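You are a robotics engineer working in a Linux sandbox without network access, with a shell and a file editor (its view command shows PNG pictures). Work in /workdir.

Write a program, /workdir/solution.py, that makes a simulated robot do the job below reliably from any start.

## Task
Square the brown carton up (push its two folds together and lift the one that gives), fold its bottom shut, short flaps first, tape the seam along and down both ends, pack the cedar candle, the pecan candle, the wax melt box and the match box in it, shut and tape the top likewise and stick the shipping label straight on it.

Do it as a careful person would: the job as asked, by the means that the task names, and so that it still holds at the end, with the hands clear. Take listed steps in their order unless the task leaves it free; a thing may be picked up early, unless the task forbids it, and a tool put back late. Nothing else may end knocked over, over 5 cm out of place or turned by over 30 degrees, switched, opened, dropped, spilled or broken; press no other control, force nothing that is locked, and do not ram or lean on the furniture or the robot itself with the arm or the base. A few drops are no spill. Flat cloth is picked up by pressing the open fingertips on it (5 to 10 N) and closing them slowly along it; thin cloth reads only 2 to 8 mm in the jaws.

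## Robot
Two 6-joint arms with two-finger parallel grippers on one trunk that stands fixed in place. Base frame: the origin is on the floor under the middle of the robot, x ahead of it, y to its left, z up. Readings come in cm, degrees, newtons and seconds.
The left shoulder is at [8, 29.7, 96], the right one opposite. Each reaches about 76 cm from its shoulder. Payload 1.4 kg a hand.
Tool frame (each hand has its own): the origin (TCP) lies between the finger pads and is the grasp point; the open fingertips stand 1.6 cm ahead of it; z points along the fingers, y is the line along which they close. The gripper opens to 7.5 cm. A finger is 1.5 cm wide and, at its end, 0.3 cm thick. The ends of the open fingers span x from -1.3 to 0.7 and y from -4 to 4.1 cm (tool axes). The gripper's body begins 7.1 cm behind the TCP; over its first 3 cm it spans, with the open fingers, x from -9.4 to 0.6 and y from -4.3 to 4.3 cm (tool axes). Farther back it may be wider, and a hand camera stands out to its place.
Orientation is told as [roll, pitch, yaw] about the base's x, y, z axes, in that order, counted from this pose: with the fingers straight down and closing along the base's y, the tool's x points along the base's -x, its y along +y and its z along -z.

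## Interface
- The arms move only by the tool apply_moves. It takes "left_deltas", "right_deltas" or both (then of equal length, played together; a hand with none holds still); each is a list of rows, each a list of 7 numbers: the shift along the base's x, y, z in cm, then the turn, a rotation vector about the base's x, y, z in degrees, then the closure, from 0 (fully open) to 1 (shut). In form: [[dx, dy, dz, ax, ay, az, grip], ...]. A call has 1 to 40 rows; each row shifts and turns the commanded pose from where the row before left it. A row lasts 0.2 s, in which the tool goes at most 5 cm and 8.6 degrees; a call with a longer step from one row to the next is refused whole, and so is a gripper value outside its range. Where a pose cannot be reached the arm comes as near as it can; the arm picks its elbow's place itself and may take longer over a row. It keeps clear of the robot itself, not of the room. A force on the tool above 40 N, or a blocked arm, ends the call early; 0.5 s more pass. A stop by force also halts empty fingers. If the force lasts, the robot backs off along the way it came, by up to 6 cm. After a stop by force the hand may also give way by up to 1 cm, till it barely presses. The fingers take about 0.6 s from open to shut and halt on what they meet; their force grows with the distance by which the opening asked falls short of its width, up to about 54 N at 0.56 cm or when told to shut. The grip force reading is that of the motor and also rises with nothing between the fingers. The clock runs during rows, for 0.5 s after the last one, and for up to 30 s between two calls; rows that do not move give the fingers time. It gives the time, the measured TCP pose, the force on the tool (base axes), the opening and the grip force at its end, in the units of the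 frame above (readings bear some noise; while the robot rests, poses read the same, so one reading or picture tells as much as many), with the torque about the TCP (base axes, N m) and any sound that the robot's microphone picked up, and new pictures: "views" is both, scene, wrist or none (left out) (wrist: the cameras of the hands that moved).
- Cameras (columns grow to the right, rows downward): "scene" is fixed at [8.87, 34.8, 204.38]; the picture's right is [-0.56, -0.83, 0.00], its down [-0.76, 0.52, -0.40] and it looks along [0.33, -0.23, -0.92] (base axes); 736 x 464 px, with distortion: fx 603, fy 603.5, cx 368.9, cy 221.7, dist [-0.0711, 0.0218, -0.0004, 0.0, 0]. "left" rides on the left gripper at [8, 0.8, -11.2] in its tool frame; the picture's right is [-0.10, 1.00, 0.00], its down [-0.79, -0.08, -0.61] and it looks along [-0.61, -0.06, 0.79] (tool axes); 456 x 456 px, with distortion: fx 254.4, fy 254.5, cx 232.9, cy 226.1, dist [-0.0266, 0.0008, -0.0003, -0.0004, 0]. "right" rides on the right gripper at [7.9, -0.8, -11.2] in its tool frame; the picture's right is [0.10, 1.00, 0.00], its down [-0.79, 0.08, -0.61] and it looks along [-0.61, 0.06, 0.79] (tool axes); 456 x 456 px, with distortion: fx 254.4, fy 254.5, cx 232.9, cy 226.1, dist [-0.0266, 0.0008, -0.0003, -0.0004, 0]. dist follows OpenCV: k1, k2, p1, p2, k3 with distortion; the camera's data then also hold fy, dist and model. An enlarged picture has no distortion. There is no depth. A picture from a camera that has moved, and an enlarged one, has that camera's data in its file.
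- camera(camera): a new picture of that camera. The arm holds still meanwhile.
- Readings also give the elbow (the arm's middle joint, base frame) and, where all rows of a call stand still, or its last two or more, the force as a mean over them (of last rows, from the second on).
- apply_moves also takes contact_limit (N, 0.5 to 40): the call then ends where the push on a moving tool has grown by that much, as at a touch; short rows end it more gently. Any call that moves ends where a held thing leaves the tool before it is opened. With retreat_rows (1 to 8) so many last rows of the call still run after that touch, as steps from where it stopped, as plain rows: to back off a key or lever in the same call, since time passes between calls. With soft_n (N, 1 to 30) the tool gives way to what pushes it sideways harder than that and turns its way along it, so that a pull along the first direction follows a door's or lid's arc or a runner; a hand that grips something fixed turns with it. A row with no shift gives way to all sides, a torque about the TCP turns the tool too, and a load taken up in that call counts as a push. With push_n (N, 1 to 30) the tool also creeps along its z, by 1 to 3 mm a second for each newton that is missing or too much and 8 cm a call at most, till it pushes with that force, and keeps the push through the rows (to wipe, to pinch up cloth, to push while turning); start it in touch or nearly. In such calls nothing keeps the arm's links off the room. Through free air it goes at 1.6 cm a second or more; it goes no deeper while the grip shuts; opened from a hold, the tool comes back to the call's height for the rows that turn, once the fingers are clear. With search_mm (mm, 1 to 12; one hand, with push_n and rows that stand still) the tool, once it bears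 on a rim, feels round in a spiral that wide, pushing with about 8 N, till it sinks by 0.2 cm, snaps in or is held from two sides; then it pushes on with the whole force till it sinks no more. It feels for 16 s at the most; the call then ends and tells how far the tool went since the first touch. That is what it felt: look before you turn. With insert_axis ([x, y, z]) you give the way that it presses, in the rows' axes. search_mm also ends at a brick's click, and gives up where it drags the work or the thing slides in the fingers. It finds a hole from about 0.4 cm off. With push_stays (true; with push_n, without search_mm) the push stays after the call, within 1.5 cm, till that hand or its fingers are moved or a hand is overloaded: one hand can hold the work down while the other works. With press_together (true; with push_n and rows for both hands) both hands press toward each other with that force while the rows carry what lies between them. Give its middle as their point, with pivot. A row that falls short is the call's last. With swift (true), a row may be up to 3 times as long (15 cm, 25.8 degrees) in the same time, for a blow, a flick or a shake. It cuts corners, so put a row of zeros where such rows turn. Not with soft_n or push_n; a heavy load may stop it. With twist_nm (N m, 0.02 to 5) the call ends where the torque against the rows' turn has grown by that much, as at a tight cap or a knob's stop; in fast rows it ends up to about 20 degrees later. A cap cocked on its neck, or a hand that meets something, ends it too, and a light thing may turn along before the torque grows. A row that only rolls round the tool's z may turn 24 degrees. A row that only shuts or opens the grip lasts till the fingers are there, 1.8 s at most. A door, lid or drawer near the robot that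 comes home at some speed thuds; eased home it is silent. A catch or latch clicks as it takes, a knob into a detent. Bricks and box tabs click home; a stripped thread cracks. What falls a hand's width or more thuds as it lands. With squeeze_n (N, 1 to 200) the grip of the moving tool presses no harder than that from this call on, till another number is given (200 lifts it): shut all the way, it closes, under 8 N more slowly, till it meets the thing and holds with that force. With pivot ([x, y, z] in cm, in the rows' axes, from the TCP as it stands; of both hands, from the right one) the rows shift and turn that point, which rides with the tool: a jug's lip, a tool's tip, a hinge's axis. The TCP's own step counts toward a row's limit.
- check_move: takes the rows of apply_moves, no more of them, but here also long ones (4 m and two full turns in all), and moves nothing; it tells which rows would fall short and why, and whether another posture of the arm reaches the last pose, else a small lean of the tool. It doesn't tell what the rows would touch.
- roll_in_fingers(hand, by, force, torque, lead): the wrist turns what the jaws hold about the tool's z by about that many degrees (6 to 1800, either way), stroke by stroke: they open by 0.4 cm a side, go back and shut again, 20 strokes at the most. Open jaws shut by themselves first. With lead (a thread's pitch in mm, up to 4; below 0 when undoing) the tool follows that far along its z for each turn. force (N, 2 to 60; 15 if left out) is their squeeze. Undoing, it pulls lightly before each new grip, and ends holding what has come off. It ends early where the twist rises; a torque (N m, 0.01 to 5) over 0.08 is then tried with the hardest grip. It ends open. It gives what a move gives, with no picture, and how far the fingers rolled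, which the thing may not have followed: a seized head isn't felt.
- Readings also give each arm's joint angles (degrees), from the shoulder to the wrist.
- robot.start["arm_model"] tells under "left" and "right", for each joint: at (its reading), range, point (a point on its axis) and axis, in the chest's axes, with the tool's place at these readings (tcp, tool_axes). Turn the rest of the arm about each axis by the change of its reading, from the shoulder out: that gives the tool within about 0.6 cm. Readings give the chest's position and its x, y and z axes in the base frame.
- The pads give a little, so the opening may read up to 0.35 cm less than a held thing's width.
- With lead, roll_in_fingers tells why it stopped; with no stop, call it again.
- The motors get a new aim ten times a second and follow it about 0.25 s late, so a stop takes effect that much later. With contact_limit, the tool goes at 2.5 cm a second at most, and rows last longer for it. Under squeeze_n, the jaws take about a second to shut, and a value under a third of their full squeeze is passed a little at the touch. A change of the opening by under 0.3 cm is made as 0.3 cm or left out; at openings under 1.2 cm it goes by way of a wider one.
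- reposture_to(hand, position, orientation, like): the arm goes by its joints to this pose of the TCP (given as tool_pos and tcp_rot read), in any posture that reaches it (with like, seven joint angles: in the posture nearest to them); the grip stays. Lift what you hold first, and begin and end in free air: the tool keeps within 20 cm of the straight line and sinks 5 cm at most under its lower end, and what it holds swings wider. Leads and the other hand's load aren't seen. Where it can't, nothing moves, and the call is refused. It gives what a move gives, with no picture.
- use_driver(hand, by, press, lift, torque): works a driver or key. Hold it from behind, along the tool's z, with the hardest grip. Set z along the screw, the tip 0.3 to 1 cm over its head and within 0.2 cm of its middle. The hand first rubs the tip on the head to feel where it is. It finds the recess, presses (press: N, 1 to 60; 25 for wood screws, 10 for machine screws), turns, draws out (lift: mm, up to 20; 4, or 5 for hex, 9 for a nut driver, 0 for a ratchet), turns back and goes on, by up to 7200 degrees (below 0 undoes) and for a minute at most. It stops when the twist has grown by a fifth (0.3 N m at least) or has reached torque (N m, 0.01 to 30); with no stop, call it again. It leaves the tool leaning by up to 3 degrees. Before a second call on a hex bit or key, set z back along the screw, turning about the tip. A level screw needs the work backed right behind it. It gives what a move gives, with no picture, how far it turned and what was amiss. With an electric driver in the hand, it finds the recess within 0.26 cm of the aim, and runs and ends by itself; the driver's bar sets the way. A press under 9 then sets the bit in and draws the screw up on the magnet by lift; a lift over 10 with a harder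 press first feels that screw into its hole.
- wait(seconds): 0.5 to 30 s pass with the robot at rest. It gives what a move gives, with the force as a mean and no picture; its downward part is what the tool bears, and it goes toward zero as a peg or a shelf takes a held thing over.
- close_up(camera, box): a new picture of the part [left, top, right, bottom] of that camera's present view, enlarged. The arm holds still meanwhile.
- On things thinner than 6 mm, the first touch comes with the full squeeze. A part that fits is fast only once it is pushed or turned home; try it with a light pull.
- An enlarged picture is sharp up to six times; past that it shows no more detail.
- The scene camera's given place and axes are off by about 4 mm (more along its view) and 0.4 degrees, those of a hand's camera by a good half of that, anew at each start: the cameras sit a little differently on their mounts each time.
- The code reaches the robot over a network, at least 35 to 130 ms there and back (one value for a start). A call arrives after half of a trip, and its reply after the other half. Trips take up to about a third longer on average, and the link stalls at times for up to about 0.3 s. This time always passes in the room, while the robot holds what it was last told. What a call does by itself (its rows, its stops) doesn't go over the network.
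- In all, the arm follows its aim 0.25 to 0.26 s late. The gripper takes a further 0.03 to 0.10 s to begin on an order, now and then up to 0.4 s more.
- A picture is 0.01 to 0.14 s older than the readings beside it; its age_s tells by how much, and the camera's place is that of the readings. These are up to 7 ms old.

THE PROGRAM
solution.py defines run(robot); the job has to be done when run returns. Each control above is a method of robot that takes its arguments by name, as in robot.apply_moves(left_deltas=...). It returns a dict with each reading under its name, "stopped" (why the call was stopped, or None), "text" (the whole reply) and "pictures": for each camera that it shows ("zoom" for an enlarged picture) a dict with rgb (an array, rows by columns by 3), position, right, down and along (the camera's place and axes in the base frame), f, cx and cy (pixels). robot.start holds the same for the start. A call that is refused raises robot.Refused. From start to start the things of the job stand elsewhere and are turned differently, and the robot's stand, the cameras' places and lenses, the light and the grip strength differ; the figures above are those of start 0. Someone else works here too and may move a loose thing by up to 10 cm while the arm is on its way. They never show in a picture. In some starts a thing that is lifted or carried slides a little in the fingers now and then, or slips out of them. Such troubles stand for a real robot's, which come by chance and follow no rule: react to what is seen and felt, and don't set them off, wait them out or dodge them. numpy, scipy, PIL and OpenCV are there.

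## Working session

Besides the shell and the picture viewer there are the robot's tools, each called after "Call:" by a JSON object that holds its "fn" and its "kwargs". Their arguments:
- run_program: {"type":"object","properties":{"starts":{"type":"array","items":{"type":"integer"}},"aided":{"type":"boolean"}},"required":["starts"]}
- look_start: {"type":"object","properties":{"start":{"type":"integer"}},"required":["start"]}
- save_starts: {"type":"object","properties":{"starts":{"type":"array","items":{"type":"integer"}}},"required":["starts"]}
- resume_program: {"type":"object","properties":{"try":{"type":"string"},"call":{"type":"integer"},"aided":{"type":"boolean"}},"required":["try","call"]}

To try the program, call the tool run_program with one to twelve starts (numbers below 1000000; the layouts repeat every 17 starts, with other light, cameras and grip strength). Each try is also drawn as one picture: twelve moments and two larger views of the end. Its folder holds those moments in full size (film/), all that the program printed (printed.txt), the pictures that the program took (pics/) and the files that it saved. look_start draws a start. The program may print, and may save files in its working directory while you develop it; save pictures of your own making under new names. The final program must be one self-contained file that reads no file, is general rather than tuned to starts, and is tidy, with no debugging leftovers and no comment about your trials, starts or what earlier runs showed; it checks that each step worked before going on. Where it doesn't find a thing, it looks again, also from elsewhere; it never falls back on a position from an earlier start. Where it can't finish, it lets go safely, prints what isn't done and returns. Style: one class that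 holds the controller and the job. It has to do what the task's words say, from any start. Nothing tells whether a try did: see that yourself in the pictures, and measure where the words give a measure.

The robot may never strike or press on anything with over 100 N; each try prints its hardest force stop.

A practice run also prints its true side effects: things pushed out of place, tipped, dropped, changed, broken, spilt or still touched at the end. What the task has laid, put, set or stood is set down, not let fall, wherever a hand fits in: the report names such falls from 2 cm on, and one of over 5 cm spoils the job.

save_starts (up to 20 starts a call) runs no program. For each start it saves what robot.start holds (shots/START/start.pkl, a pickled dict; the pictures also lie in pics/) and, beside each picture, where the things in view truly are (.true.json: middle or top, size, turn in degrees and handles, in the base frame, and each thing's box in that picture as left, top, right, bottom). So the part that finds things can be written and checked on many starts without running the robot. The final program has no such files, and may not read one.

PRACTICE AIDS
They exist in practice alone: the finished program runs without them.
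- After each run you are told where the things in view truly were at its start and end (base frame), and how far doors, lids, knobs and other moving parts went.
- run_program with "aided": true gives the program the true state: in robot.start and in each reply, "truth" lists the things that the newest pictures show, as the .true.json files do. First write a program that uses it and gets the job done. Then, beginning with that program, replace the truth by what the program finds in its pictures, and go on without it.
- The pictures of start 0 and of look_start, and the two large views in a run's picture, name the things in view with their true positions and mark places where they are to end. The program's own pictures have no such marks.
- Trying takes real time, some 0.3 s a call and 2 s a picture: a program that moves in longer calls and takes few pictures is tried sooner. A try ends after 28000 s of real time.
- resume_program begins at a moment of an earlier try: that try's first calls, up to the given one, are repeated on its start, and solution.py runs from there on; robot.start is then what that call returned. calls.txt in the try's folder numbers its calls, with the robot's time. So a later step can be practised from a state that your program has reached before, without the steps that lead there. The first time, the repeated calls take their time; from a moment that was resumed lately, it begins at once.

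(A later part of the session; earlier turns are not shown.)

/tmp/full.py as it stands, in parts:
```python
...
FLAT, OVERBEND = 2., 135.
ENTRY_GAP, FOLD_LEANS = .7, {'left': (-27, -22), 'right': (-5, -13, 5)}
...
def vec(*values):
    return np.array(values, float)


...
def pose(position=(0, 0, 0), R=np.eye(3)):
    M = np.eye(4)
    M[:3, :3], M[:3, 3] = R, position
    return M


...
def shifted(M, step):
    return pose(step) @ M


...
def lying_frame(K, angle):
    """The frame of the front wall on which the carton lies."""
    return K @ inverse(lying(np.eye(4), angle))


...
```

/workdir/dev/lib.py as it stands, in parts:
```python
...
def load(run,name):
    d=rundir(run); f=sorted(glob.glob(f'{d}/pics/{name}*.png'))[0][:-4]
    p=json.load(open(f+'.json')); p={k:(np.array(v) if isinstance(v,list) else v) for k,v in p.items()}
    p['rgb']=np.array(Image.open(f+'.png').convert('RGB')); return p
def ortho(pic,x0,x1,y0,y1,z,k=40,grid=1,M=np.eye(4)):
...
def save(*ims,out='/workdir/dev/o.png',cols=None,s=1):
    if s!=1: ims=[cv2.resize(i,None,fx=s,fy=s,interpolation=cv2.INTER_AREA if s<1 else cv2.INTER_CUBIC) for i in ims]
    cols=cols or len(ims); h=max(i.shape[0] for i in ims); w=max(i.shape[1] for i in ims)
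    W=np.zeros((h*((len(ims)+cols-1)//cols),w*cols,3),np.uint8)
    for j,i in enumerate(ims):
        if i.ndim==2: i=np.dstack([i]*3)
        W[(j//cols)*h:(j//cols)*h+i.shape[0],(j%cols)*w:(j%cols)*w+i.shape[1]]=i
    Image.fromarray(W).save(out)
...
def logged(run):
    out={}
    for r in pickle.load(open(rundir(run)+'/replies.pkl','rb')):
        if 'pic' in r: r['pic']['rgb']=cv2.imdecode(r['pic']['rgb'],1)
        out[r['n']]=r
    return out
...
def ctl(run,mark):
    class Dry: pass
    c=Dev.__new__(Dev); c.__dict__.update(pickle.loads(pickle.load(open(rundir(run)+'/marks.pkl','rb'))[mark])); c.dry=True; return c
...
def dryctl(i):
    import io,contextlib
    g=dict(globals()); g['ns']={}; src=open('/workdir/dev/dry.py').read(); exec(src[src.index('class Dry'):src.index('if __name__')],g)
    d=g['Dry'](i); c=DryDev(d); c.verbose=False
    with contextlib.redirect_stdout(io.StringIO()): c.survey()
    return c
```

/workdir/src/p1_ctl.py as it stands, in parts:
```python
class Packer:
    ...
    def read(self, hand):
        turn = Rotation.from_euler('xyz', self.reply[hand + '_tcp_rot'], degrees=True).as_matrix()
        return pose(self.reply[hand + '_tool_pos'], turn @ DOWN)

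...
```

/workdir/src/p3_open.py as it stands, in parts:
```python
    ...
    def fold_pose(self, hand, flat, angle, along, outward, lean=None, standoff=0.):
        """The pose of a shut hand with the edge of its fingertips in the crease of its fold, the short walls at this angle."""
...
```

Call:
{"fn": "run_program", "kwargs": {"starts": [105,120,121,128,130,133], "aided": true}}

```text
start 105: the program ran to its end; ended at 557 s after 362 calls; force stops 0; side effects: none; picture: runs/082_start105/film.png
truly, at the start (base frame, cm): cedar candle middle [62.6, 40.3, 78.3], turned -90.0 degrees; brown carton inside top [42.9, 11.1, 83.6], turned -95.0 degrees; pecan candle middle [54.7, 31.4, 78.3], turned -90.0 degrees; wax melt box middle [62.7, 31.3, 77.8], turned -90.0 degrees; match box middle [54.6, 40.5, 77.5], turned -90.0 degrees; shipping label middle [53.7, -23.6, 83.5], turned -103.0 degrees; label feeder middle [56.2, -24.1, 79.7], turned -103.0 degrees; brown carton right bottom flap middle [37.4, -6.3, 76.4], turned to -0.0 degrees (shut 90.0, open 0.0); teal t-shirt middle [49.1, 73.9, 79.1], its own corners (two of the hem, then the upper outer ends) [[45.9, 72.8, 76.9], [48.5, 72.1, 76.1], [54.9, 65.3, 76.1], [46.4, 83.9, 76.2]], the middle of its top edge [53.5, 75.6, 76.2], 21% lying open; brown carton right wall middle [45.8, -7.0, 76.4], turned to 2.0 degrees (shut 90.0, open 0.0); brown carton back bottom flap middle [37.3, -3.0, 77.1], turned to 0.0 degrees (shut 90.0, open 0.0); red tape gun middle [56.3, 55.0, 78.9], turned -6.0 degrees; brown carton back wall middle [46.1, -3.8, 77.1], turned to 178.0 degrees (shut 90.0, open 0.0); blunt pencil middle [62.5, -60.1, 76.4], turned -91.0 degrees; top right desk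 drawer middle [50.5, -52.0, 59.5], slid to 0.0 (shut 0.0, open 29.7)
truly, at the end (base frame, cm): brown carton middle [46.3, 6.9, 76.2], turned -77.0 degrees; cedar candle middle [62.6, 40.3, 78.3], turned -90.0 degrees; brown carton inside top [42.0, 5.9, 83.6], turned -77.0 degrees; pecan candle middle [54.7, 31.4, 78.3], turned -90.0 degrees; wax melt box middle [62.7, 31.3, 77.8], turned -90.0 degrees; match box middle [54.6, 40.5, 77.5], turned -90.0 degrees; shipping label middle [53.7, -23.7, 83.5], turned -102.0 degrees; brown carton left wall middle [45.5, 10.1, 76.9], turned to 2.6 degrees (shut 90.0, open 0.0); label feeder middle [56.2, -24.2, 79.7], turned -102.0 degrees; brown carton left top flap middle [53.7, 12.0, 77.0], turned to -0.9 degrees (shut 90.0, open 0.0); brown carton right wall middle [50.4, -10.4, 76.5], turned to 2.6 degrees (shut 90.0, open 0.0); brown carton left bottom flap middle [37.4, 8.2, 76.9], turned to 0.0 degrees (shut 90.0, open 0.0); brown carton back wall middle [49.6, -7.2, 77.2], turned to 177.4 degrees (shut 90.0, open 0.0); brown carton right top flap middle [58.5, -8.4, 76.6], turned to 1.1 degrees (shut 90.0, open 0.0); brown carton front top flap middle [54.8, 9.0, 76.2], turned to 1.1 degrees (shut 90.0, open 0.0); brown carton back top flap middle [58.2, -5.1, 77.3], turned to -0.8 degrees (shut 90.0, open 0.0)
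truly, parts that move: brown carton right bottom flap turns from 90 (shut) to 0 (open) degrees: -0 at the start, -0 to 0.1 on the way, 0.1 at the end; brown carton right wall turns from 90 (shut) to 0 (open) degrees: 2 at the start, 2 to 14.5 on the way, 2.6 at the end; brown carton back bottom flap turns from 90 (shut) to 0 (open) degrees: 0 at the start, 0 to 0 on the way, 0 at the end; brown carton back wall turns from 90 (shut) to 0 (open) degrees: 178 at the start, 156 to 178 on the way, 177.4 at the end; top right desk drawer slides from 0 (shut) to 297 (open) mm: 0 at the start, 0 to 0 on the way, 0 at the end; brown carton left bottom flap turns from 90 (shut) to 0 (open) degrees: 0 at the start, 0 to 0 on the way, 0 at the end; brown carton front bottom flap turns from 90 (shut) to 0 (open) degrees: 0 at the start, 0 to 0.1 on the way, 0.1 at the end; brown carton left wall turns from 90 (shut) to 0 (open) degrees: 2 at the start, 2 to 24 on the way, 2.6 at the end
s1=31/52 s2=40/64 #241:arm can't take that pose from  real 664

start 120: the program crashed; ended at 431 s after 277 calls; force stops 0; side effects: none; picture: runs/082_start120/film.png
truly, at the start (base frame, cm): brown carton middle [36.5, 2.2, 76.2], turned -90.0 degrees; cedar candle middle [47.5, 29.5, 78.3], turned -90.0 degrees; brown carton inside top [32.0, 2.2, 83.6], turned -90.0 degrees; pecan candle middle [39.7, 20.5, 78.3], turned -90.0 degrees; wax melt box middle [47.7, 20.5, 77.8], turned -90.0 degrees; match box middle [39.5, 29.6, 77.5], turned -90.0 degrees; shipping label middle [40.9, -34.5, 83.5], turned -90.0 degrees; label feeder middle [43.5, -34.5, 79.7], turned -90.0 degrees; teal t-shirt middle [34.1, 63.9, 79.1], its own corners (two of the hem, then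 the upper outer ends) [[30.9, 62.8, 76.9], [33.5, 62.1, 76.1], [39.9, 55.3, 76.1], [31.4, 73.9, 76.2]], the middle of its top edge [38.5, 65.6, 76.2], 21% lying open; red tape gun middle [40.0, 43.5, 78.9], turned 0.0 degrees; brown carton right bottom flap middle [28.1, -15.6, 76.4], turned to -0.0 degrees (shut 90.0, open 0.0); brown carton right wall middle [36.5, -15.6, 76.4], turned to 2.0 degrees (shut 90.0, open 0.0); brown carton back bottom flap middle [27.7, -12.3, 77.1], turned to 0.0 degrees (shut 90.0, open 0.0); brown carton back wall middle [36.5, -12.3, 77.1], turned to 178.0 degrees (shut 90.0, open 0.0); brown carton right top flap middle [44.9, -15.6, 76.4], turned to -0.0 degrees (shut 90.0, open 0.0); brown carton back top flap middle [45.3, -12.3, 77.1], turned to 0.0 degrees (shut 90.0, open 0.0)
truly, at the end (base frame, cm): brown carton middle [40.8, -4.0, 76.2], turned -89.0 degrees; cedar candle middle [47.5, 29.5, 78.3], turned -90.0 degrees; brown carton inside top [36.4, -4.1, 83.6], turned -89.0 degrees; pecan candle middle [39.7, 20.5, 78.3], turned -90.0 degrees; wax melt box middle [47.7, 20.5, 77.8], turned -90.0 degrees; match box middle [39.5, 29.6, 77.5], turned -90.0 degrees; shipping label middle [41.2, -35.2, 83.5], turned -93.0 degrees; brown carton back wall middle [41.1, -18.5, 77.1], turned to 178.0 degrees (shut 90.0, open 0.0); brown carton back bottom flap middle [32.3, -18.7, 77.1], turned to 0.0 degrees (shut 90.0, open 0.0); brown carton back top flap middle [49.8, -18.4, 77.1], turned to 0.0 degrees (shut 90.0, open 0.0); brown carton left wall middle [40.8, -0.8, 76.8], turned to 2.0 degrees (shut 90.0, open 0.0); brown carton left bottom flap middle [32.4, -0.9, 76.8], turned to 0.0 degrees (shut 90.0, open 0.0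); label feeder middle [43.8, -35.3, 79.7], turned -93.0 degrees; brown carton left top flap middle [49.1, -0.6, 76.8], turned to 0.0 degrees (shut 90.0, open 0.0); order tray middle [43.5, 25.0, 76.6], turned -90.0 degrees; brown carton front bottom flap middle [32.1, -4.2, 76.2], turned to 0.0 degrees (shut 90.0, open 0.0)
truly, parts that move: brown carton right bottom flap turns from 90 (shut) to 0 (open) degrees: -0 at the start, -0 to -0 on the way, -0 at the end; brown carton right wall turns from 90 (shut) to 0 (open) degrees: 2 at the start, 2 to 2 on the way, 2 at the end; brown carton back bottom flap turns from 90 (shut) to 0 (open) degrees: 0 at the start, 0 to 0 on the way, 0 at the end; brown carton back wall turns from 90 (shut) to 0 (open) degrees: 178 at the start, 168 to 178 on the way, 178 at the end; brown carton right top flap turns from 90 (shut) to 0 (open) degrees: -0 at the start, -0 to -0 on the way, -0 at the end; brown carton back top flap turns from 90 (shut) to 0 (open) degrees: 0 at the start, 0 to 0 on the way, 0 at the end; brown carton left bottom flap turns from 90 (shut) to 0 (open) degrees: 0 at the start, 0 to 0 on the way, 0 at the end; brown carton front bottom flap turns from 90 (shut) to 0 (open) degrees: 0 at the start, 0 to 0 on the way, 0 at the end
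s1=31/51 s2=40/66 real 517
Traceback (most recent call last):
  File "solution.py", line 2499, in run
    with (contextlib.redirect_stdout(open('log.txt','w',buffering=1)) if globals().get('QUIET') and not c.dry else contextlib.nullcontext()): experiment(c)
                                                                                                                                              ~~~~~~~~~~^^^
  File "solution.py", line 2536, in experiment
    flat, along, floor, stances = c.meet_folds(higher)
                                  ~~~~~~~~~~~~^^^^^^^^
  File "solution.py", line 1471, in meet_folds
    along, stances = self.fold_stances(flat)
                     ~~~~~~~~~~~~~~~~~^^^^^^
  File "solution.py", line 1460, in fold_stances
    along = self.best((-3, 0, 3), lambda along: min(stances(along).values())[0] - .05 * abs(along), 'reach the folds')
  File "solution.py", line 1426, in best
    raise RuntimeError(f'no room to {what}')
RuntimeError: no room to reach the folds

start 121: the program crashed; ended at 252 s after 149 calls; force stops 0; side effects: none; picture: runs/082_start121/film.png
truly, at the start (base frame, cm): brown carton middle [52.1, 3.2, 76.2], turned -102.0 degrees; cedar candle middle [63.1, 30.2, 78.3], turned -89.0 degrees; brown carton inside top [47.7, 4.1, 83.6], turned -102.0 degrees; pecan candle middle [55.4, 21.1, 78.3], turned -89.0 degrees; wax melt box middle [63.4, 21.2, 77.8], turned -89.0 degrees; match box middle [55.1, 30.2, 77.5], turned -89.0 degrees; shipping label middle [54.4, -29.1, 83.5], turned -95.0 degrees; brown carton back bottom flap middle [40.6, -9.3, 77.1], turned to 0.0 degrees (shut 90.0, open 0.0); brown carton front bottom flap middle [43.5, 4.9, 76.2], turned to 0.0 degrees (shut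 90.0, open 0.0); brown carton left bottom flap middle [44.5, 8.0, 76.8], turned to 0.0 degrees (shut 90.0, open 0.0); brown carton back wall middle [49.2, -11.0, 77.1], turned to 178.0 degrees (shut 90.0, open 0.0); brown carton left wall middle [52.7, 6.3, 76.8], turned to 2.0 degrees (shut 90.0, open 0.0); teal t-shirt middle [49.1, 63.9, 79.1], its own corners (two of the hem, then the upper outer ends) [[45.9, 62.8, 76.9], [48.5, 62.1, 76.1], [54.9, 55.3, 76.1], [46.4, 73.9, 76.2]], the middle of its top edge [53.5, 65.6, 76.2], 21% lying open; brown carton back top flap middle [57.7, -12.8, 77.1], turned to 0.0 degrees (shut 90.0, open 0.0); red tape gun middle [53.8, 44.3, 78.9], turned 1.0 degrees; brown carton front top flap middle [60.7, 1.4, 76.2], turned to 0.0 degrees (shut 90.0, open 0.0)
truly, at the end (base frame, cm): brown carton middle [52.5, 2.2, 76.2], turned -89.0 degrees; cedar candle middle [63.1, 30.2, 78.3], turned -89.0 degrees; brown carton inside top [48.1, 2.2, 83.6], turned -89.0 degrees; pecan candle middle [55.4, 21.1, 78.3], turned -89.0 degrees; wax melt box middle [63.4, 21.2, 77.8], turned -89.0 degrees; match box middle [55.1, 30.2, 77.5], turned -89.0 degrees; shipping label middle [54.4, -29.1, 83.5], turned -95.0 degrees; brown carton left wall middle [52.5, 5.5, 76.9], turned to 2.7 degrees (shut 90.0, open 0.0); brown carton left bottom flap middle [44.1, 5.4, 76.9], turned to 0.0 degrees (shut 90.0, open 0.0); brown carton right bottom flap middle [44.4, -15.6, 76.5], turned to -0.0 degrees (shut 90.0, open 0.0); label feeder middle [57.0, -29.4, 79.7], turned -95.0 degrees; brown carton back bottom flap middle [43.9, -12.4, 77.3], turned to -0.0 degrees (shut 90.0, open 0.0); brown carton front bottom flap middle [43.8, 2.1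, 76.2], turned to 0.2 degrees (shut 90.0, open 0.0); brown carton back wall middle [52.7, -12.3, 77.3], turned to 177.3 degrees (shut 90.0, open 0.0); brown carton left top flap middle [60.9, 5.6, 76.9], turned to 0.0 degrees (shut 90.0, open 0.0); order tray middle [59.1, 25.7, 76.6], turned -89.0 degrees
truly, parts that move: brown carton back bottom flap turns from 90 (shut) to 0 (open) degrees: 0 at the start, 0 to 0 on the way, -0 at the end; brown carton front bottom flap turns from 90 (shut) to 0 (open) degrees: 0 at the start, 0 to 0.2 on the way, 0.2 at the end; brown carton left bottom flap turns from 90 (shut) to 0 (open) degrees: 0 at the start, 0 to 0 on the way, 0 at the end; brown carton back wall turns from 90 (shut) to 0 (open) degrees: 178 at the start, 156.2 to 178 on the way, 177.3 at the end; brown carton left wall turns from 90 (shut) to 0 (open) degrees: 2 at the start, 2 to 23.8 on the way, 2.7 at the end; brown carton back top flap turns from 90 (shut) to 0 (open) degrees: 0 at the start, 0 to 0.2 on the way, 0.2 at the end; brown carton front top flap turns from 90 (shut) to 0 (open) degrees: 0 at the start, 0 to 0 on the way, 0 at the end; brown carton left top flap turns from 90 (shut) to 0 (open) degrees: 0 at the start, 0 to 0 on the way, 0 at the end
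s1=31/53 s2=40/68 real 294
Traceback (most recent call last):
  File "solution.py", line 2499, in run
    with (contextlib.redirect_stdout(open('log.txt','w',buffering=1)) if globals().get('QUIET') and not c.dry else contextlib.nullcontext()): experiment(c)
                                                                                                                                              ~~~~~~~~~~^^^
  File "solution.py", line 2536, in experiment
    flat, along, floor, stances = c.meet_folds(higher)
                                  ~~~~~~~~~~~~^^^^^^^^
  File "solution.py", line 1471, in meet_folds
    along, stances = self.fold_stances(flat)
                     ~~~~~~~~~~~~~~~~~^^^^^^
  File "solution.py", line 1460, in fold_stances
    along = self.best((-3, 0, 3), lambda along: min(stances(along).values())[0] - .05 * abs(along), 'reach the folds')
  File "solution.py", line 1426, in best
    raise RuntimeError(f'no room to {what}')
RuntimeError: no room to reach the folds

start 128: the program crashed; ended at 346 s after 225 calls; force stops 0; side effects: none; picture: runs/082_start128/film.png
truly, at the start (base frame, cm): brown carton middle [36.5, 6.6, 76.2], turned -102.0 degrees; cedar candle middle [45.5, 34.4, 78.3], turned -91.0 degrees; brown carton inside top [32.1, 7.5, 83.6], turned -102.0 degrees; pecan candle middle [37.5, 25.6, 78.3], turned -91.0 degrees; wax melt box middle [45.5, 25.4, 77.8], turned -91.0 degrees; match box middle [37.5, 34.7, 77.5], turned -91.0 degrees; shipping label middle [39.3, -30.5, 83.5], turned -116.0 degrees; label feeder middle [41.7, -31.6, 79.7], turned -116.0 degrees; order tray middle [41.4, 30.0, 76.6], turned -91.0 degrees; brown carton left bottom flap middle [29.0, 11.5, 76.8], turned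 to 0.0 degrees (shut 90.0, open 0.0); brown carton left wall middle [37.2, 9.8, 76.8], turned to 2.0 degrees (shut 90.0, open 0.0); brown carton front bottom flap middle [27.9, 8.4, 76.2], turned to 0.0 degrees (shut 90.0, open 0.0); red tape gun middle [41.2, 48.3, 78.9], turned 0.0 degrees; brown carton left top flap middle [45.4, 8.1, 76.8], turned to 0.0 degrees (shut 90.0, open 0.0); brown carton right wall middle [32.9, -10.8, 76.4], turned to 2.0 degrees (shut 90.0, open 0.0); brown carton right top flap middle [41.1, -12.5, 76.4], turned to -0.0 degrees (shut 90.0, open 0.0)
truly, at the end (base frame, cm): brown carton middle [28.4, -1.0, 76.2], turned -79.0 degrees; cedar candle middle [45.5, 34.4, 78.3], turned -91.0 degrees; brown carton inside top [24.0, -1.8, 83.6], turned -79.0 degrees; pecan candle middle [37.5, 25.6, 78.3], turned -91.0 degrees; wax melt box middle [45.5, 25.4, 77.8], turned -91.0 degrees; match box middle [37.5, 34.7, 77.5], turned -91.0 degrees; shipping label middle [39.3, -30.5, 83.5], turned -116.0 degrees; brown carton left wall middle [27.8, 2.2, 76.9], turned to 3.0 degrees (shut 90.0, open 0.0); brown carton back wall middle [31.1, -15.2, 77.3], turned to 177.0 degrees (shut 90.0, open 0.0); brown carton left top flap middle [36.1, 3.8, 76.9], turned to 0.0 degrees (shut 90.0, open 0.0); label feeder middle [41.7, -31.6, 79.7], turned -116.0 degrees; brown carton back bottom flap middle [22.5, -16.8, 77.3], turned to 0.0 degrees (shut 90.0, open 0.0); brown carton front top flap middle [37.0, 0.6, 76.2], turned to 0.0 degrees (shut 90.0, open 0.0); brown carton back top flap middle [39.7, -13.6, 77.3], turned to -0.1 degrees (shut 90.0, open 0.0); brown carton left bottom flap middle [19.6, 0.7, 76.9], turned to 0.0 degrees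 (shut 90.0, open 0.0); brown carton front bottom flap middle [19.8, -2.6, 76.2], turned to 0.0 degrees (shut 90.0, open 0.0)
truly, parts that move: brown carton left bottom flap turns from 90 (shut) to 0 (open) degrees: 0 at the start, 0 to 0 on the way, 0 at the end; brown carton left wall turns from 90 (shut) to 0 (open) degrees: 2 at the start, 2 to 16.6 on the way, 3 at the end; brown carton front bottom flap turns from 90 (shut) to 0 (open) degrees: 0 at the start, 0 to 0 on the way, 0 at the end; brown carton left top flap turns from 90 (shut) to 0 (open) degrees: 0 at the start, 0 to 0 on the way, 0 at the end; brown carton right wall turns from 90 (shut) to 0 (open) degrees: 2 at the start, 2 to 2 on the way, 2 at the end; brown carton right top flap turns from 90 (shut) to 0 (open) degrees: -0 at the start, -0.1 to 0.5 on the way, 0.5 at the end; brown carton right bottom flap turns from 90 (shut) to 0 (open) degrees: -0 at the start, -0 to -0 on the way, 0 at the end; brown carton back wall turns from 90 (shut) to 0 (open) degrees: 178 at the start, 163.4 to 178 on the way, 177 at the end
s1=31/56 s2=40/70 real 415
Traceback (most recent call last):
  File "solution.py", line 2499, in run
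    with (contextlib.redirect_stdout(open('log.txt','w',buffering=1)) if globals().get('QUIET') and not c.dry else contextlib.nullcontext()): experiment(c)
                                                                                                                                              ~~~~~~~~~~^^^
  File "solution.py", line 2536, in experiment
    flat, along, floor, stances = c.meet_folds(higher)
                                  ~~~~~~~~~~~~^^^^^^^^
  File "solution.py", line 1471, in meet_folds
    along, stances = self.fold_stances(flat)
                     ~~~~~~~~~~~~~~~~~^^^^^^
  File "solution.py", line 1460, in fold_stances
    along = self.best((-3, 0, 3), lambda along: min(stances(along).values())[0] - .05 * abs(along), 'reach the folds')
  File "solution.py", line 1426, in best
    raise RuntimeError(f'no room to {what}')
RuntimeError: no room to reach the folds

start 130: the program ran to its end; ended at 563 s after 367 calls; force stops 0; side effects: none; picture: runs/082_start130/film.png
truly, at the start (base frame, cm): brown carton middle [39.1, 0.1, 76.2], turned -81.0 degrees; cedar candle middle [52.7, 29.9, 78.3], turned -86.0 degrees; brown carton inside top [34.7, -0.6, 83.6], turned -81.0 degrees; pecan candle middle [45.5, 20.4, 78.3], turned -86.0 degrees; wax melt box middle [53.5, 20.9, 77.8], turned -86.0 degrees; match box middle [44.7, 29.5, 77.5], turned -86.0 degrees; shipping label middle [41.3, -33.6, 83.5], turned -62.0 degrees; brown carton back bottom flap middle [32.6, -15.5, 77.1], turned to 0.0 degrees (shut 90.0, open 0.0); brown carton front bottom flap middle [30.4, -1.2, 76.2], turned to 0.0 degrees (shut 90.0, open 0.0); brown carton back wall middle [41.3, -14.2, 77.1], turned to 178.0 degrees (shut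 90.0, open 0.0); brown carton left bottom flap middle [30.3, 2.1, 76.8], turned to 0.0 degrees (shut 90.0, open 0.0); brown carton left wall middle [38.6, 3.3, 76.8], turned to 2.0 degrees (shut 90.0, open 0.0); order tray middle [49.0, 25.1, 76.6], turned -86.0 degrees; brown carton back top flap middle [49.9, -12.9, 77.1], turned to 0.0 degrees (shut 90.0, open 0.0); brown carton front top flap middle [47.7, 1.4, 76.2], turned to 0.0 degrees (shut 90.0, open 0.0); brown carton left top flap middle [46.9, 4.6, 76.8], turned to 0.0 degrees (shut 90.0, open 0.0)
truly, at the end (base frame, cm): brown carton middle [37.7, -0.8, 76.2], turned -76.0 degrees; cedar candle middle [52.7, 29.9, 78.3], turned -86.0 degrees; brown carton inside top [33.3, -1.9, 83.6], turned -76.0 degrees; pecan candle middle [45.5, 20.4, 78.3], turned -86.0 degrees; wax melt box middle [53.5, 20.9, 77.8], turned -86.0 degrees; match box middle [44.7, 29.5, 77.5], turned -86.0 degrees; shipping label middle [41.3, -33.7, 83.5], turned -63.0 degrees; brown carton left wall middle [36.9, 2.3, 76.8], turned to 2.0 degrees (shut 90.0, open 0.0); brown carton left top flap middle [45.0, 4.4, 76.8], turned to 0.0 degrees (shut 90.0, open 0.0); label feeder middle [43.6, -32.5, 79.7], turned -63.0 degrees; brown carton left bottom flap middle [28.8, 0.3, 76.8], turned to 0.0 degrees (shut 90.0, open 0.0); brown carton front top flap middle [46.2, 1.3, 76.2], turned to 0.2 degrees (shut 90.0, open 0.0); brown carton back wall middle [41.2, -14.9, 77.1], turned to 178.0 degrees (shut 90.0, open 0.0); brown carton front bottom flap middle [29.2, -3.0, 76.2], turned to 0.3 degrees (shut 90.0, open 0.0); brown carton back top flap middle [49.7, -12.7, 77.1], turned to 0.0 degrees (shut 90.0, open 0.0); order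 tray middle [49.0, 25.1, 76.6], turned -86.0 degrees
truly, parts that move: brown carton back bottom flap turns from 90 (shut) to 0 (open) degrees: 0 at the start, 0 to 0 on the way, 0 at the end; brown carton front bottom flap turns from 90 (shut) to 0 (open) degrees: 0 at the start, 0 to 0.3 on the way, 0.3 at the end; brown carton back wall turns from 90 (shut) to 0 (open) degrees: 178 at the start, 178 to 178 on the way, 178 at the end; brown carton left bottom flap turns from 90 (shut) to 0 (open) degrees: 0 at the start, 0 to 0 on the way, 0 at the end; brown carton left wall turns from 90 (shut) to 0 (open) degrees: 2 at the start, 2 to 2 on the way, 2 at the end; brown carton back top flap turns from 90 (shut) to 0 (open) degrees: 0 at the start, 0 to 0 on the way, 0 at the end; brown carton front top flap turns from 90 (shut) to 0 (open) degrees: 0 at the start, 0 to 0.2 on the way, 0.2 at the end; brown carton left top flap turns from 90 (shut) to 0 (open) degrees: 0 at the start, 0 to 0 on the way, 0 at the end
s1=31/54 s2=40/68 #133:t 4 at its end (1 is at the sh #148:t 4 at its end (1 is at the sh #158:t 4 at its end (1 is at the sh #206:t 4 at its end (1 is at the sh #254:t 4 at its end (1 is at the sh #305:t 4 at its end (1 is at the sh real 668

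start 133: the program ran to its end; ended at 519 s after 327 calls; force stops 1, the hardest at 41 N; side effects: none; picture: runs/082_start133/film.png
truly, at the start (base frame, cm): brown carton middle [37.9, 0.7, 76.2], turned -86.0 degrees; cedar candle middle [30.2, 20.3, 78.3], turned 82.0 degrees; brown carton inside top [33.5, 0.4, 83.6], turned -86.0 degrees; pecan candle middle [39.2, 28.1, 78.3], turned 82.0 degrees; wax melt box middle [31.3, 29.2, 77.8], turned 82.0 degrees; match box middle [38.1, 19.1, 77.5], turned 82.0 degrees; shipping label middle [34.1, -33.3, 83.5], turned -94.0 degrees; label feeder middle [36.7, -33.5, 79.7], turned -94.0 degrees; order tray middle [34.8, 24.2, 76.6], turned 82.0 degrees; brown carton left wall middle [37.7, 3.9, 76.8], turned to 2.0 degrees (shut 90.0, open 0.0); brown carton left bottom flap middle [29.4, 3.4, 76.8], turned to 0.0 degrees (shut 90.0, open 0.0); brown carton left top flap middle [46.1, 4.5, 76.8], turned to 0.0 degrees (shut 90.0, open 0.0); brown carton front bottom flap middle [29.2, 0.1, 76.2], turned to 0.0 degrees (shut 90.0, open 0.0); red tape gun middle [38.8, 43.7, 78.9], turned 4.0 degrees; brown carton front top flap middle [46.7, 1.2, 76.2], turned to 0.0 degrees (shut 90.0, open 0.0); brown carton right bottom flap middle [30.7, -17.6, 76.4], turned to -0.0 degrees (shut 90.0, open 0.0)
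truly, at the end (base frame, cm): brown carton middle [41.0, -2.4, 76.2], turned -94.0 degrees; cedar candle middle [30.2, 20.3, 78.3], turned 82.0 degrees; brown carton inside top [36.5, -2.1, 83.6], turned -94.0 degrees; pecan candle middle [39.2, 28.1, 78.3], turned 82.0 degrees; wax melt box middle [31.3, 29.2, 77.8], turned 82.0 degrees; match box middle [38.1, 19.1, 77.5], turned 82.0 degrees; shipping label middle [33.8, -33.3, 83.5], turned -91.0 degrees; brown carton left wall middle [41.2, 0.9, 76.9], turned to 3.0 degrees (shut 90.0, open 0.0); brown carton left top flap middle [49.6, 0.4, 77.0], turned to -1.0 degrees (shut 90.0, open 0.0); label feeder middle [36.4, -33.4, 79.7], turned -91.0 degrees; brown carton front top flap middle [49.7, -2.9, 76.2], turned to 1.1 degrees (shut 90.0, open 0.0); brown carton left bottom flap middle [32.9, 1.4, 76.9], turned to 0.1 degrees (shut 90.0, open 0.0); brown carton front bottom flap middle [32.3, -1.8, 76.2], turned to 0.0 degrees (shut 90.0, open 0.0); brown carton back wall middle [40.1, -16.8, 77.3], turned to 177.0 degrees (shut 90.0, open 0.0); brown carton back top flap middle [48.8, -17.4, 77.4], turned to -1.1 degrees (shut 90.0, open 0.0); order tray middle [34.8, 24.2, 76.6], turned 82.0 degrees
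truly, parts that move: brown carton left wall turns from 90 (shut) to 0 (open) degrees: 2 at the start, 2 to 24.9 on the way, 3 at the end; brown carton left bottom flap turns from 90 (shut) to 0 (open) degrees: 0 at the start, 0 to 0.1 on the way, 0.1 at the end; brown carton left top flap turns from 90 (shut) to 0 (open) degrees: 0 at the start, -1.3 to 0 on the way, -1 at the end; brown carton front bottom flap turns from 90 (shut) to 0 (open) degrees: 0 at the start, 0 to 0 on the way, 0 at the end; brown carton front top flap turns from 90 (shut) to 0 (open) degrees: 0 at the start, 0 to 1.7 on the way, 1.1 at the end; brown carton right bottom flap turns from 90 (shut) to 0 (open) degrees: -0 at the start, -0 to 1.7 on the way, 0.8 at the end; brown carton back bottom flap turns from 90 (shut) to 0 (open) degrees: 0 at the start, -1.6 to 0 on the way, -1.1 at the end; brown carton back wall turns from 90 (shut) to 0 (open) degrees: 178 at the start, 155.1 to 178 on the way, 177 at the end
s1=31/49 s2=40/63 #250:force on the tool passed its l real 616
```

```bash
cd /workdir && for d in runs/082*; do echo ${d#runs/}; grep -ah "^T " $d/log.txt | sed 's/ met \[\([^ ]*\) \([^]]*\)\][-0-9]* \[\([^ ]*\) \([^]]*\)\][-0-9]*/ m\2,\4/; s/room\[[^]]*\] ://; s/\/3[0-9]\.[0-9]*//g; s/lift/L/; s/\.0 / /g'; done
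```

```text
082_start105
T 0 h0 rl25 ll-30 L3 ro1 al0 st[10 -27 20 -13] a0=2 m0.10,0.77  7:2 10:2 13:2 17:2 22:2 end [9.28 0.14]-31 [-24.90 3.42]25 F18,-19
T 1 h0.2 rl25 ll-30 L5 ro1 al-3 st[10 -22 20 -13] a0=2 m0.06,0.91  7:2 10:2 13:2 17:24 end [10.16 0.11]-30 [-23.45 6.20]29 F14,-10
T 2 h0 rl15 ll-37 L3 ro1 al-3 st[10 -27 20 5] a0=2.2 m0.11,0.66  7:2.3 10:2.3 end [11.28 0.04]-34 [-20.87 4.97]24 F9,-0
T 3 h0 rl25 ll-30 L5 ro1 al-3 st[10 -27 30 -5] a0=2.6 m0.07,0.69  7:14.5 end [10.85 0.02]-28 [-24.01 5.96]27 F5,-3
T 4 h-0.2 rl15 ll-30 L5 ro1 al-3 st[10 -22 30 -13] a0=2.3 m0.13,0.64  7:12.1 end [11.47 0.06]-27 [-23.38 6.02]18 F6,-3
T 5 h0 rl35 ll-30 L6 ro0 al-3 st[10 -27 30 -13] a0=2.4 m0.15,0.80  7:17.9 end [10.95 0.08]-28 [-23.67 6.85]33 F6,-2
T 6 h0.2 rl25 ll-30 L6 ro1 al-3 st[10 -27 30 -13] a0=2.4 m0.14,0.97  7:15.2 end [11.09 0.04]-28 [-23.27 7.78]28 F5,-3
T 7 h-0.2 rl25 ll-37 L6 ro0 al3 st[10 -22 10 -13] a0=2.3 m0.20,0.66 
T 8 h0.2 rl15 ll-37 L6 ro0 al3 st[10 -27 10 -13] a0=2.4 m0.35,1.24  7:9.4 end [10.80 0.18]-35 [-21.09 7.50]22 F5,1
T 9 h0.2 rl35 ll-30 L6 ro0 al3 st[10 -27 10 -13] a0=2.3 m0.13,1.02  7:2.3 end [10.51 0.01]-29 [-21.66 7.30]39 F4,2
T 10 h-0.2 rl35 ll-30 L6 ro0 al3 st[10 -22 10 -13] a0=2.3 m0.15,0.73  7:2.4 10:2.4 end [10.44 0.10]-29 [-20.69 7.54]42 F6,-0
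T 11 h-0.2 rl25 ll-37 L6 ro1 al3 st[10 -27 10 -13] a0=2.5 m0.12,0.76  7:2.6 end [10.68 0.02]-35 [-21.28 7.19]30 F5,1
T 12 h-0.2 rl15 ll-30 L6 ro0 al3 st[10 -27 10 -13] a0=2.5 m0.13,1.01  7:2.5 end [10.59 0.01]-29 [-21.00 6.60]22 F5,1
T 13 h0 rl15 ll-30 L6 ro1 al3 st[10 -22 10 -13] a0=2.5 m0.25,0.95  7:2.6 end [10.62 0.08]-29 [-21.03 6.82]21 F5,1
082_start120
T 0 h0.2 rl15 ll-37 L3 ro1 al-3 st[10 -22 10 -5] a0=2 m0.31,0.86  7:2 10:2.3 13:8.8 17:11.3 end [10.15 0.28]-37 [-24.73 3.36]16 F14,-14
T 1 h-0.2 rl25 ll-37 L3.5 ro0 al-3 st[10 -22 10 -13] a0=2 m0.34,0.59  7:2.1 10:2.1 13:2.2 17:2.2 22:2.5 end [10.18 0.31]-37 [-24.34 4.21]27 F18,-17
T 2 h0 rl35 ll-37 L5.5 ro0 al0 st[20 -22 10 -13] a0=2.8 m0.35,0.88  7:10.2 end [10.38 0.17]-35 [-24.78 5.90]35 F5,-3
T 3 h0 rl25 ll-37 L5 ro1 al0 st[20 -22 10 -13] a0=3.9 m0.39,1.01  7:10.8 end [10.28 0.06]-35 [-24.97 5.34]24 F3,-5
T 4 h-0.2 rl15 ll-37 L6 ro1 al0 st[10 -22 10 -13] a0=2.7 m0.17,0.61  7:10.2 end [10.46 0.08]-35 [-24.57 6.07]16 F4,-4
T 5 h-0.2 rl15 ll-37 L6 ro1 al3 st[10 -27 0 -13] a0=2.3 m0.12,0.63  7:10 end [10.60 0.07]-35 [-24.52 5.55]16 F5,-5
T 6 h0 rl35 ll-30 L6 ro1 al3 st[10 -27 0 -13] a0=2.1 m0.09,0.75  7:12 end [11.13 0.01]-28 [-23.82 6.59]37 F8,-3
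T 7 h0 rl35 ll-30 L6 ro0 al3 st[10 -22 0 -13] a0=2.3 m0.12,0.86  7:8.5 10:11.5 end [10.64 0.09]-29 [-24.01 6.70]37 F11,-5
T 8 h-0.2 rl15 ll-30 L6 ro1 al3 st[10 -27 0 -13] a0=2.3 m0.12,0.72  7:8.7 10:11.3 end [10.84 0.09]-29 [-23.99 5.70]17 F10,-7
T 9 h0.2 rl15 ll-30 L6 ro1 al0 st[10 -27 10 -13] a0=2.1 m0.10,0.95  7:3.7 end [10.07 0.09]-30 [-21.95 6.44]22 F3,1
082_start121
T 0 h0.2 rl25 ll-30 L5 ro1 al-3 st[10 -22 20 -5] a0=2 m0.01,0.79  7:2 10:2 13:2 17:2 22:23.8 end [10.22 0.05]-29 [-23.12 6.22]29 F20,-18
T 1 h0 rl35 ll-37 L5.5 ro0 al0 st[30 -22 30 -13] a0=3 m0.05,0.95  7:14.6 end [11.20 -0.05]-31 [-23.85 6.14]32 F8,-3
T 2 h-0.2 rl25 ll-30 L4 ro1 al-3 st[10 -22 30 5] a0=3.1 m0.04,0.66  7:14.6 end [11.03 0.00]-28 [-23.90 5.08]27 F6,-3
T 3 h-0.2 rl25 ll-30 L5 ro0 al-3 st[20 -22 30 -5] a0=2.8 m0.03,0.50  7:14.3 end [11.28 -0.02]-27 [-23.66 5.45]24 F7,-1
T 4 h0 rl35 ll-37 L6 ro1 al-3 st[20 -22 30 -13] a0=2.7 m0.05,0.88  7:13.2 end [11.48 -0.01]-33 [-23.22 7.32]37 F7,-1
082_start128
T 0 h-0.2 rl35 ll-37 L5.5 ro1 al3 st[10 -27 10 -13] a0=2 m0.12,0.71  7:2 10:2 13:2 17:2 22:2 end [9.48 0.17]-38 [-24.72 6.03]35 F18,-19
T 1 h-0.2 rl35 ll-37 L6 ro0 al3 st[10 -22 20 -13] a0=2 m0.10,0.54  7:2 10:2 13:2 17:2 22:2 end [9.65 0.18]-38 [-24.46 6.82]34 F18,-17
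T 2 h0 rl35 ll-30 L6 ro0 al3 st[10 -27 20 -13] a0=2 m0.11,0.73  7:2 10:2 13:2 17:2 22:2 end [9.95 0.18]-30 [-24.11 7.17]35 F19,-17
T 3 h0.2 rl35 ll-37 L6 ro1 al0 st[10 -27 10 -13] a0=3.2 m0.10,1.13  7:16.6 end [10.71 0.05]-35 [-23.84 7.47]38 F5,-2
T 4 h0.2 rl15 ll-37 L4 ro0 al0 st[10 -22 10 -13] a0=3.4 m0.11,1.14  7:3.4 10:3.4 end [10.26 0.11]-37 [-21.50 5.67]24 F5,-1
T 5 h0.2 rl15 ll-32 L5 ro1 al0 st[0 -27 10 -13] a0=3 m0.16,1.08  7:3 10:3 end [10.88 0.15]-32 [-21.36 6.29]24 F11,0
082_start130
T 0 h0.2 rl35 ll-30 L6 ro0 al-3 st[10 -27 30 -13] a0=2 m0.11,1.07  7:2 10:2 end [10.81 0.12]-29 [-21.36 7.08]39 F7,0
T 1 h0 rl25 ll-30 L6 ro1 al-3 st[10 -22 30 -13] a0=2 m0.10,0.68  7:2 10:2 end [10.90 0.09]-29 [-21.14 7.56]34 F10,-0
T 2 h0.2 rl35 ll-37 L6 ro0 al3 st[10 -27 0 -13] a0=2 m0.11,1.10 
T 3 h0.2 rl15 ll-30 L5 ro0 al3 st[10 -27 0 -13] a0=2 m0.12,1.04  7:2 10:2 13:2 end [10.67 0.15]-30 [-19.39 5.93]26 F11,-0
T 4 h-0.2 rl25 ll-30 L6 ro0 al3 st[10 -22 0 -13] a0=2 m0.30,0.71  7:2 10:2 13:2 17:2 end [10.65 0.31]-30 [-18.26 7.19]37 F15,1
T 5 h-0.2 rl35 ll-30 L3 ro1 al3 st[10 -27 0 -13] a0=2 m0.10,0.78 
T 6 h0.2 rl25 ll-37 L3 ro0 al3 st[10 -27 0 -13] a0=2 m0.29,1.03  7:2 10:2 13:2 end [10.73 0.21]-37 [-19.73 4.56]35 F11,-1
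T 7 h0.2 rl15 ll-30 L3 ro0 al3 st[10 -22 0 -13] a0=2 m0.13,1.03 
T 8 h0.2 rl25 ll-37 L3 ro0 al3 st[10 -27 0 -13] a0=2 m0.29,1.07  7:2 10:2 13:2 end [10.66 0.23]-37 [-19.52 4.58]35 F11,1
T 9 h-0.2 rl35 ll-30 L6 ro0 al3 st[10 -27 0 -13] a0=2 m0.10,0.66  7:2 10:2 13:2 17:2 end [10.76 0.15]-29 [-19.61 6.21]43 F15,0
T 10 h0 rl25 ll-30 L6 ro0 al3 st[10 -22 0 -13] a0=2 m0.11,0.90  7:2 10:2 end [10.87 0.10]-29 [-20.80 7.68]33 F9,0
T 11 h-0.2 rl15 ll-30 L5 ro1 al3 st[10 -27 0 -13] a0=2 m0.06,0.69  7:2 10:2 13:2 end [10.77 0.11]-29 [-19.29 5.64]27 F11,0
T 12 h0.2 rl15 ll-37 L3 ro0 al3 st[10 -27 0 -13] a0=2 m0.11,0.99 
T 13 h-0.2 rl25 ll-37 L5 ro1 al3 st[10 -22 0 -13] a0=2 m0.11,0.57  7:2 10:2 13:2 end [10.75 0.16]-36 [-19.83 6.32]35 F9,-0
082_start133
T 0 h0.2 rl25 ll-37 L5.5 ro1 al0 st[10 -22 10 -13] a0=2 m0.32,0.93  7:2 10:2 13:2 17:24.9 end [10.14 0.22]-37 [-23.61 6.47]29 F13,-12
T 1 h-0.2 rl35 ll-30 L6 ro0 al0 st[10 -22 0 -13] a0=4 m0.34,0.72  7:16.8 end [10.40 0.13]-29 [-24.02 6.86]37 F3,-1
T 2 h0.2 rl15 ll-30 L3 ro1 al3 st[10 -22 0 -13] a0=3.1 m0.20,0.98  7:11.2 end [10.89 0.07]-29 [-24.32 2.95]16 F6,-5
T 3 h-0.2 rl15 ll-30 L5 ro0 al3 st[10 -27 0 -5] a0=3.6 m0.27,0.84  7:16.8 end [10.67 0.09]-29 [-24.19 5.17]16 F5,-5
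T 4 h0 rl35 ll-30 L6 ro0 al3 st[10 -22 0 -13] a0=3 m0.09,1.14  7:15.1 end [10.89 0.04]-28 [-23.70 6.72]37 F5,-1
T 5 h-0.2 rl25 ll-30 L6 ro1 al3 st[10 -27 0 5] a0=3 m0.11,0.83  7:13.3 end [11.28 0.04]-28 [-23.49 6.20]28 F5,-3
T 6 h0 rl35 ll-37 L6 ro1 al3 st[10 -27 0 -5] a0=2.9 m0.11,1.06  7:13.8 end [11.24 0.05]-35 [-23.60 6.56]38 F6,-1
T 7 h-0.2 rl15 ll-30 L6 ro1 al3 st[10 -22 0 -13] a0=2.9 m0.10,0.81  7:13.5 end [11.33 0.04]-27 [-23.47 6.20]19 F5,-3
T 8 h0 rl25 ll-37 L5 ro0 al3 st[10 -27 0 5] a0=2.9 m0.12,0.81 
T 9 h0.2 rl15 ll-30 L3 ro0 al0 st[10 -27 10 -13] a0=2.9 m0.74,1.24 
T 10 h-0.2 rl25 ll-37 L5 ro1 al3 st[10 -22 0 -13] a0=2.9 m0.13,0.84 
T 11 h0.2 rl15 ll-37 L5 ro1 al3 st[10 -27 0 5] a0=3 m0.11,1.23 
T 12 h0 rl35 ll-37 L5 ro0 al3 st[10 -27 0 -5] a0=3 m0.11,1.00 
T 13 h0.2 rl15 ll-37 L3 ro1 al3 st[10 -22 0 -13] a0=3 m0.14,1.28 
```

```bash
cd /workdir && cat > dev/o2.py <<'E'
exec(open('dev/lib.py').read())
for i in range(17):
    T=pickle.load(open(f'dev/T{i}.pkl','rb'))
    if i==0: print([T.get(k) for k in ('label feeder','order tray')])
    c=dryctl(i)
    c.world['feeder']=(c.label@pose((2.55,0,-3.8)),vec(5.3,5.6,3.7)); c.world['feeder label']=(c.label,vec(5.7,3.8,.1))
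    if 'order tray' in T: e=c.world['tray'][0][:2,3]-T['order tray']['centre'][:2]
    flat=lying_frame(c.carton,FLAT); o=f'{i:2d}'
    def room(hand,along,stance,up=0):
        entry=c.fold_pose(hand,flat,0,along,*stance,ENTRY_GAP); return c.room(hand,[shifted(entry,6*Z),shifted(entry,up*Z)],0,('arm','table','carton'))
    for along in (-3,0,3):
        o+=' |'
        for lean in (-5,5,13):
            r,ow=max((round(min(1.2,room('right',along,(ow,lean))),1),-abs(ow-10)) for ow in (0,10,20)); o+=f' {r:4.1f}'
        o+=f" L{max(min(1.2,room('left',along,(ow,-27))) for ow in (0,10,20,30)):4.1f}"
    print(o)
E
python3 dev/o2.py
```

```text
[None, {'name': 'order tray', 'centre': [53.5, 30.0, 76.6], 'size': [19.0, 17.0, 1.2], 'yaw': -90.0, 'tilt': 0, 'foot_top_z': [76.0, 77.2], 'box': [352, 251, 457, 313]}]
 0 |  1.2  1.2  1.0 L 1.2 |  1.2  1.2  0.5 L 0.4 |  1.2  0.7 -0.0 L-0.3
 1 |  1.2  1.2  0.4 L 0.2 |  1.2  1.2  0.5 L 0.4 |  1.2  0.7 -0.0 L-0.3
 2 |  1.2  1.1  0.7 L-0.2 |  0.6 -0.2 -0.3 L-0.3 | -0.5 -0.8 -0.9 L-0.0
 3 |  1.2  1.2  1.2 L 1.2 |  1.2  0.7  0.3 L 1.2 |  1.1  0.1 -0.3 L 1.2
 4 |  1.2  1.2  0.5 L 0.3 |  1.2  0.8 -0.1 L 0.6 |  1.2  0.0 -0.9 L 1.1
 5 |  1.2  1.2  1.2 L 1.2 |  1.2  1.2  1.2 L 1.2 |  1.2  1.2  0.8 L-0.0
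 6 |  1.2  1.2  0.7 L 1.2 |  1.2  0.5 -0.1 L 1.2 |  0.6 -0.5 -1.4 L 0.6
 7 |  1.2  1.2  1.1 L 0.4 |  1.2  1.2  1.2 L 1.2 |  1.2  1.2  1.2 L 1.2
 8 |  1.0 -0.1 -1.0 L 0.1 |  1.0  0.0 -0.9 L-0.0 |  1.2  0.1 -0.5 L 1.0
 9 | -1.1 -1.5 -1.9 L 0.1 |  1.2  0.2 -0.7 L 0.6 |  1.2  0.6  0.1 L 1.1
10 | -0.0 -0.8 -1.6 L 1.2 | -0.4 -1.2 -1.6 L 1.2 | -0.3 -1.2 -1.7 L 1.2
11 | -0.7 -1.4 -2.0 L 1.2 | -1.2 -2.1 -2.4 L 1.2 | -0.6 -1.1 -1.4 L 1.2
12 |  0.6 -0.6 -1.3 L 1.2 |  0.2 -0.9 -1.6 L 1.2 | -0.2 -1.2 -1.7 L 1.2
13 |  1.2  1.1 -0.0 L 1.2 |  1.2  0.2 -0.7 L 1.2 |  1.2  0.1 -0.8 L 1.2
14 |  0.2 -1.1 -1.6 L 1.1 |  0.6 -0.7 -1.6 L 0.6 |  1.1  0.2  0.1 L 0.2
15 |  1.2  0.1 -0.5 L 1.2 |  1.2  0.3 -0.3 L 1.2 |  1.2  1.2 -0.0 L 1.2
16 |  1.2  1.2  1.0 L 1.2 |  1.2  1.2  0.5 L 0.4 |  1.2  0.7 -0.0 L-0.3
```

```bash
cd /workdir && cat > dev/o3.py <<'E'
exec(open('dev/lib.py').read())
L=logged('082.130'); r=L[35]; p=r['pic']; M=r['st']['M']['right']; c=ctl('082.130','s2')
F=M@pose((0,0,0),np.column_stack([Z,Y,-X]))
a=ortho(p,-8,3,-6,6,-.65,45,1,F)
b=ortho(p,-8,10,-8,8,-.1,27,2,c.label)
save(a,b)
E
python3 dev/o3.py
```

```text
(no output)
```

View /workdir/dev/o.png

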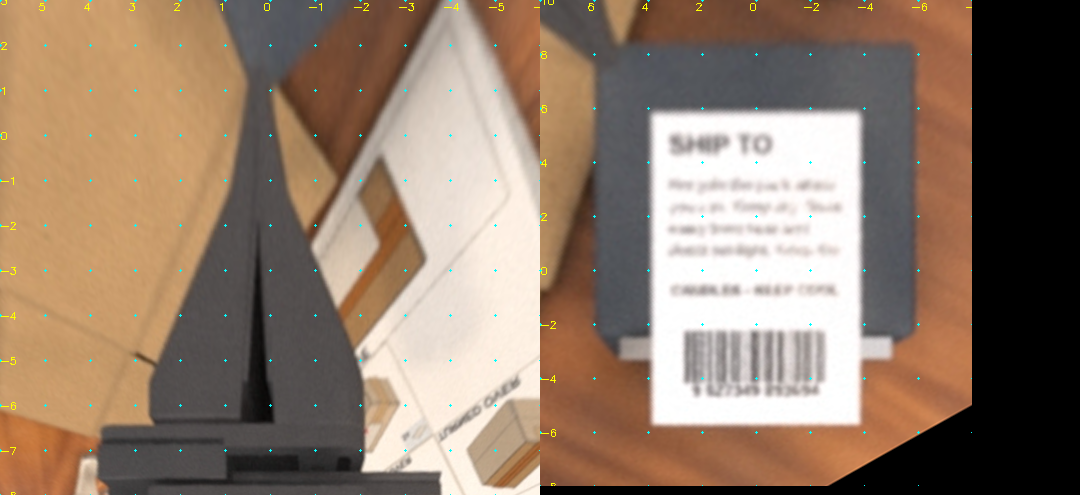

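```bash
cd /workdir && for d in runs/082*; do grep -ah "^T [012] " $d/log.txt | grep -a "a0=2.0" | sed 's/.*room\[[^]]*\] ://; s/end.*//'; done
```

```text
 7:2.0/35.46 10:2.0/35.22 13:2.0/34.99 17:2.0/34.72 22:2.0/34.35 
 7:2.0/35.55 10:2.0/35.31 13:2.0/35.12 17:24.0/34.19 
 7:2.0/35.59 10:2.3/35.45 13:8.8/35.26 17:11.3/35.01 
 7:2.1/35.36 10:2.1/35.27 13:2.2/35.13 17:2.2/34.96 22:2.5/34.73 
 7:2.0/35.65 10:2.0/35.43 13:2.0/35.23 17:2.0/34.96 22:23.8/33.96 
 7:2.0/35.38 10:2.0/35.26 13:2.0/35.10 17:2.0/34.86 22:2.0/34.63 
 7:2.0/35.42 10:2.0/35.27 13:2.0/35.12 17:2.0/34.91 22:2.0/34.70 
 7:2.0/35.45 10:2.0/35.32 13:2.0/35.12 17:2.0/34.90 22:2.0/34.71 
 7:2.0/33.94 10:2.0/33.05 
 7:2.0/33.78 10:2.0/32.98 

 7:2.0/35.57 10:2.0/35.39 13:2.0/35.25 17:24.9/34.32 
```

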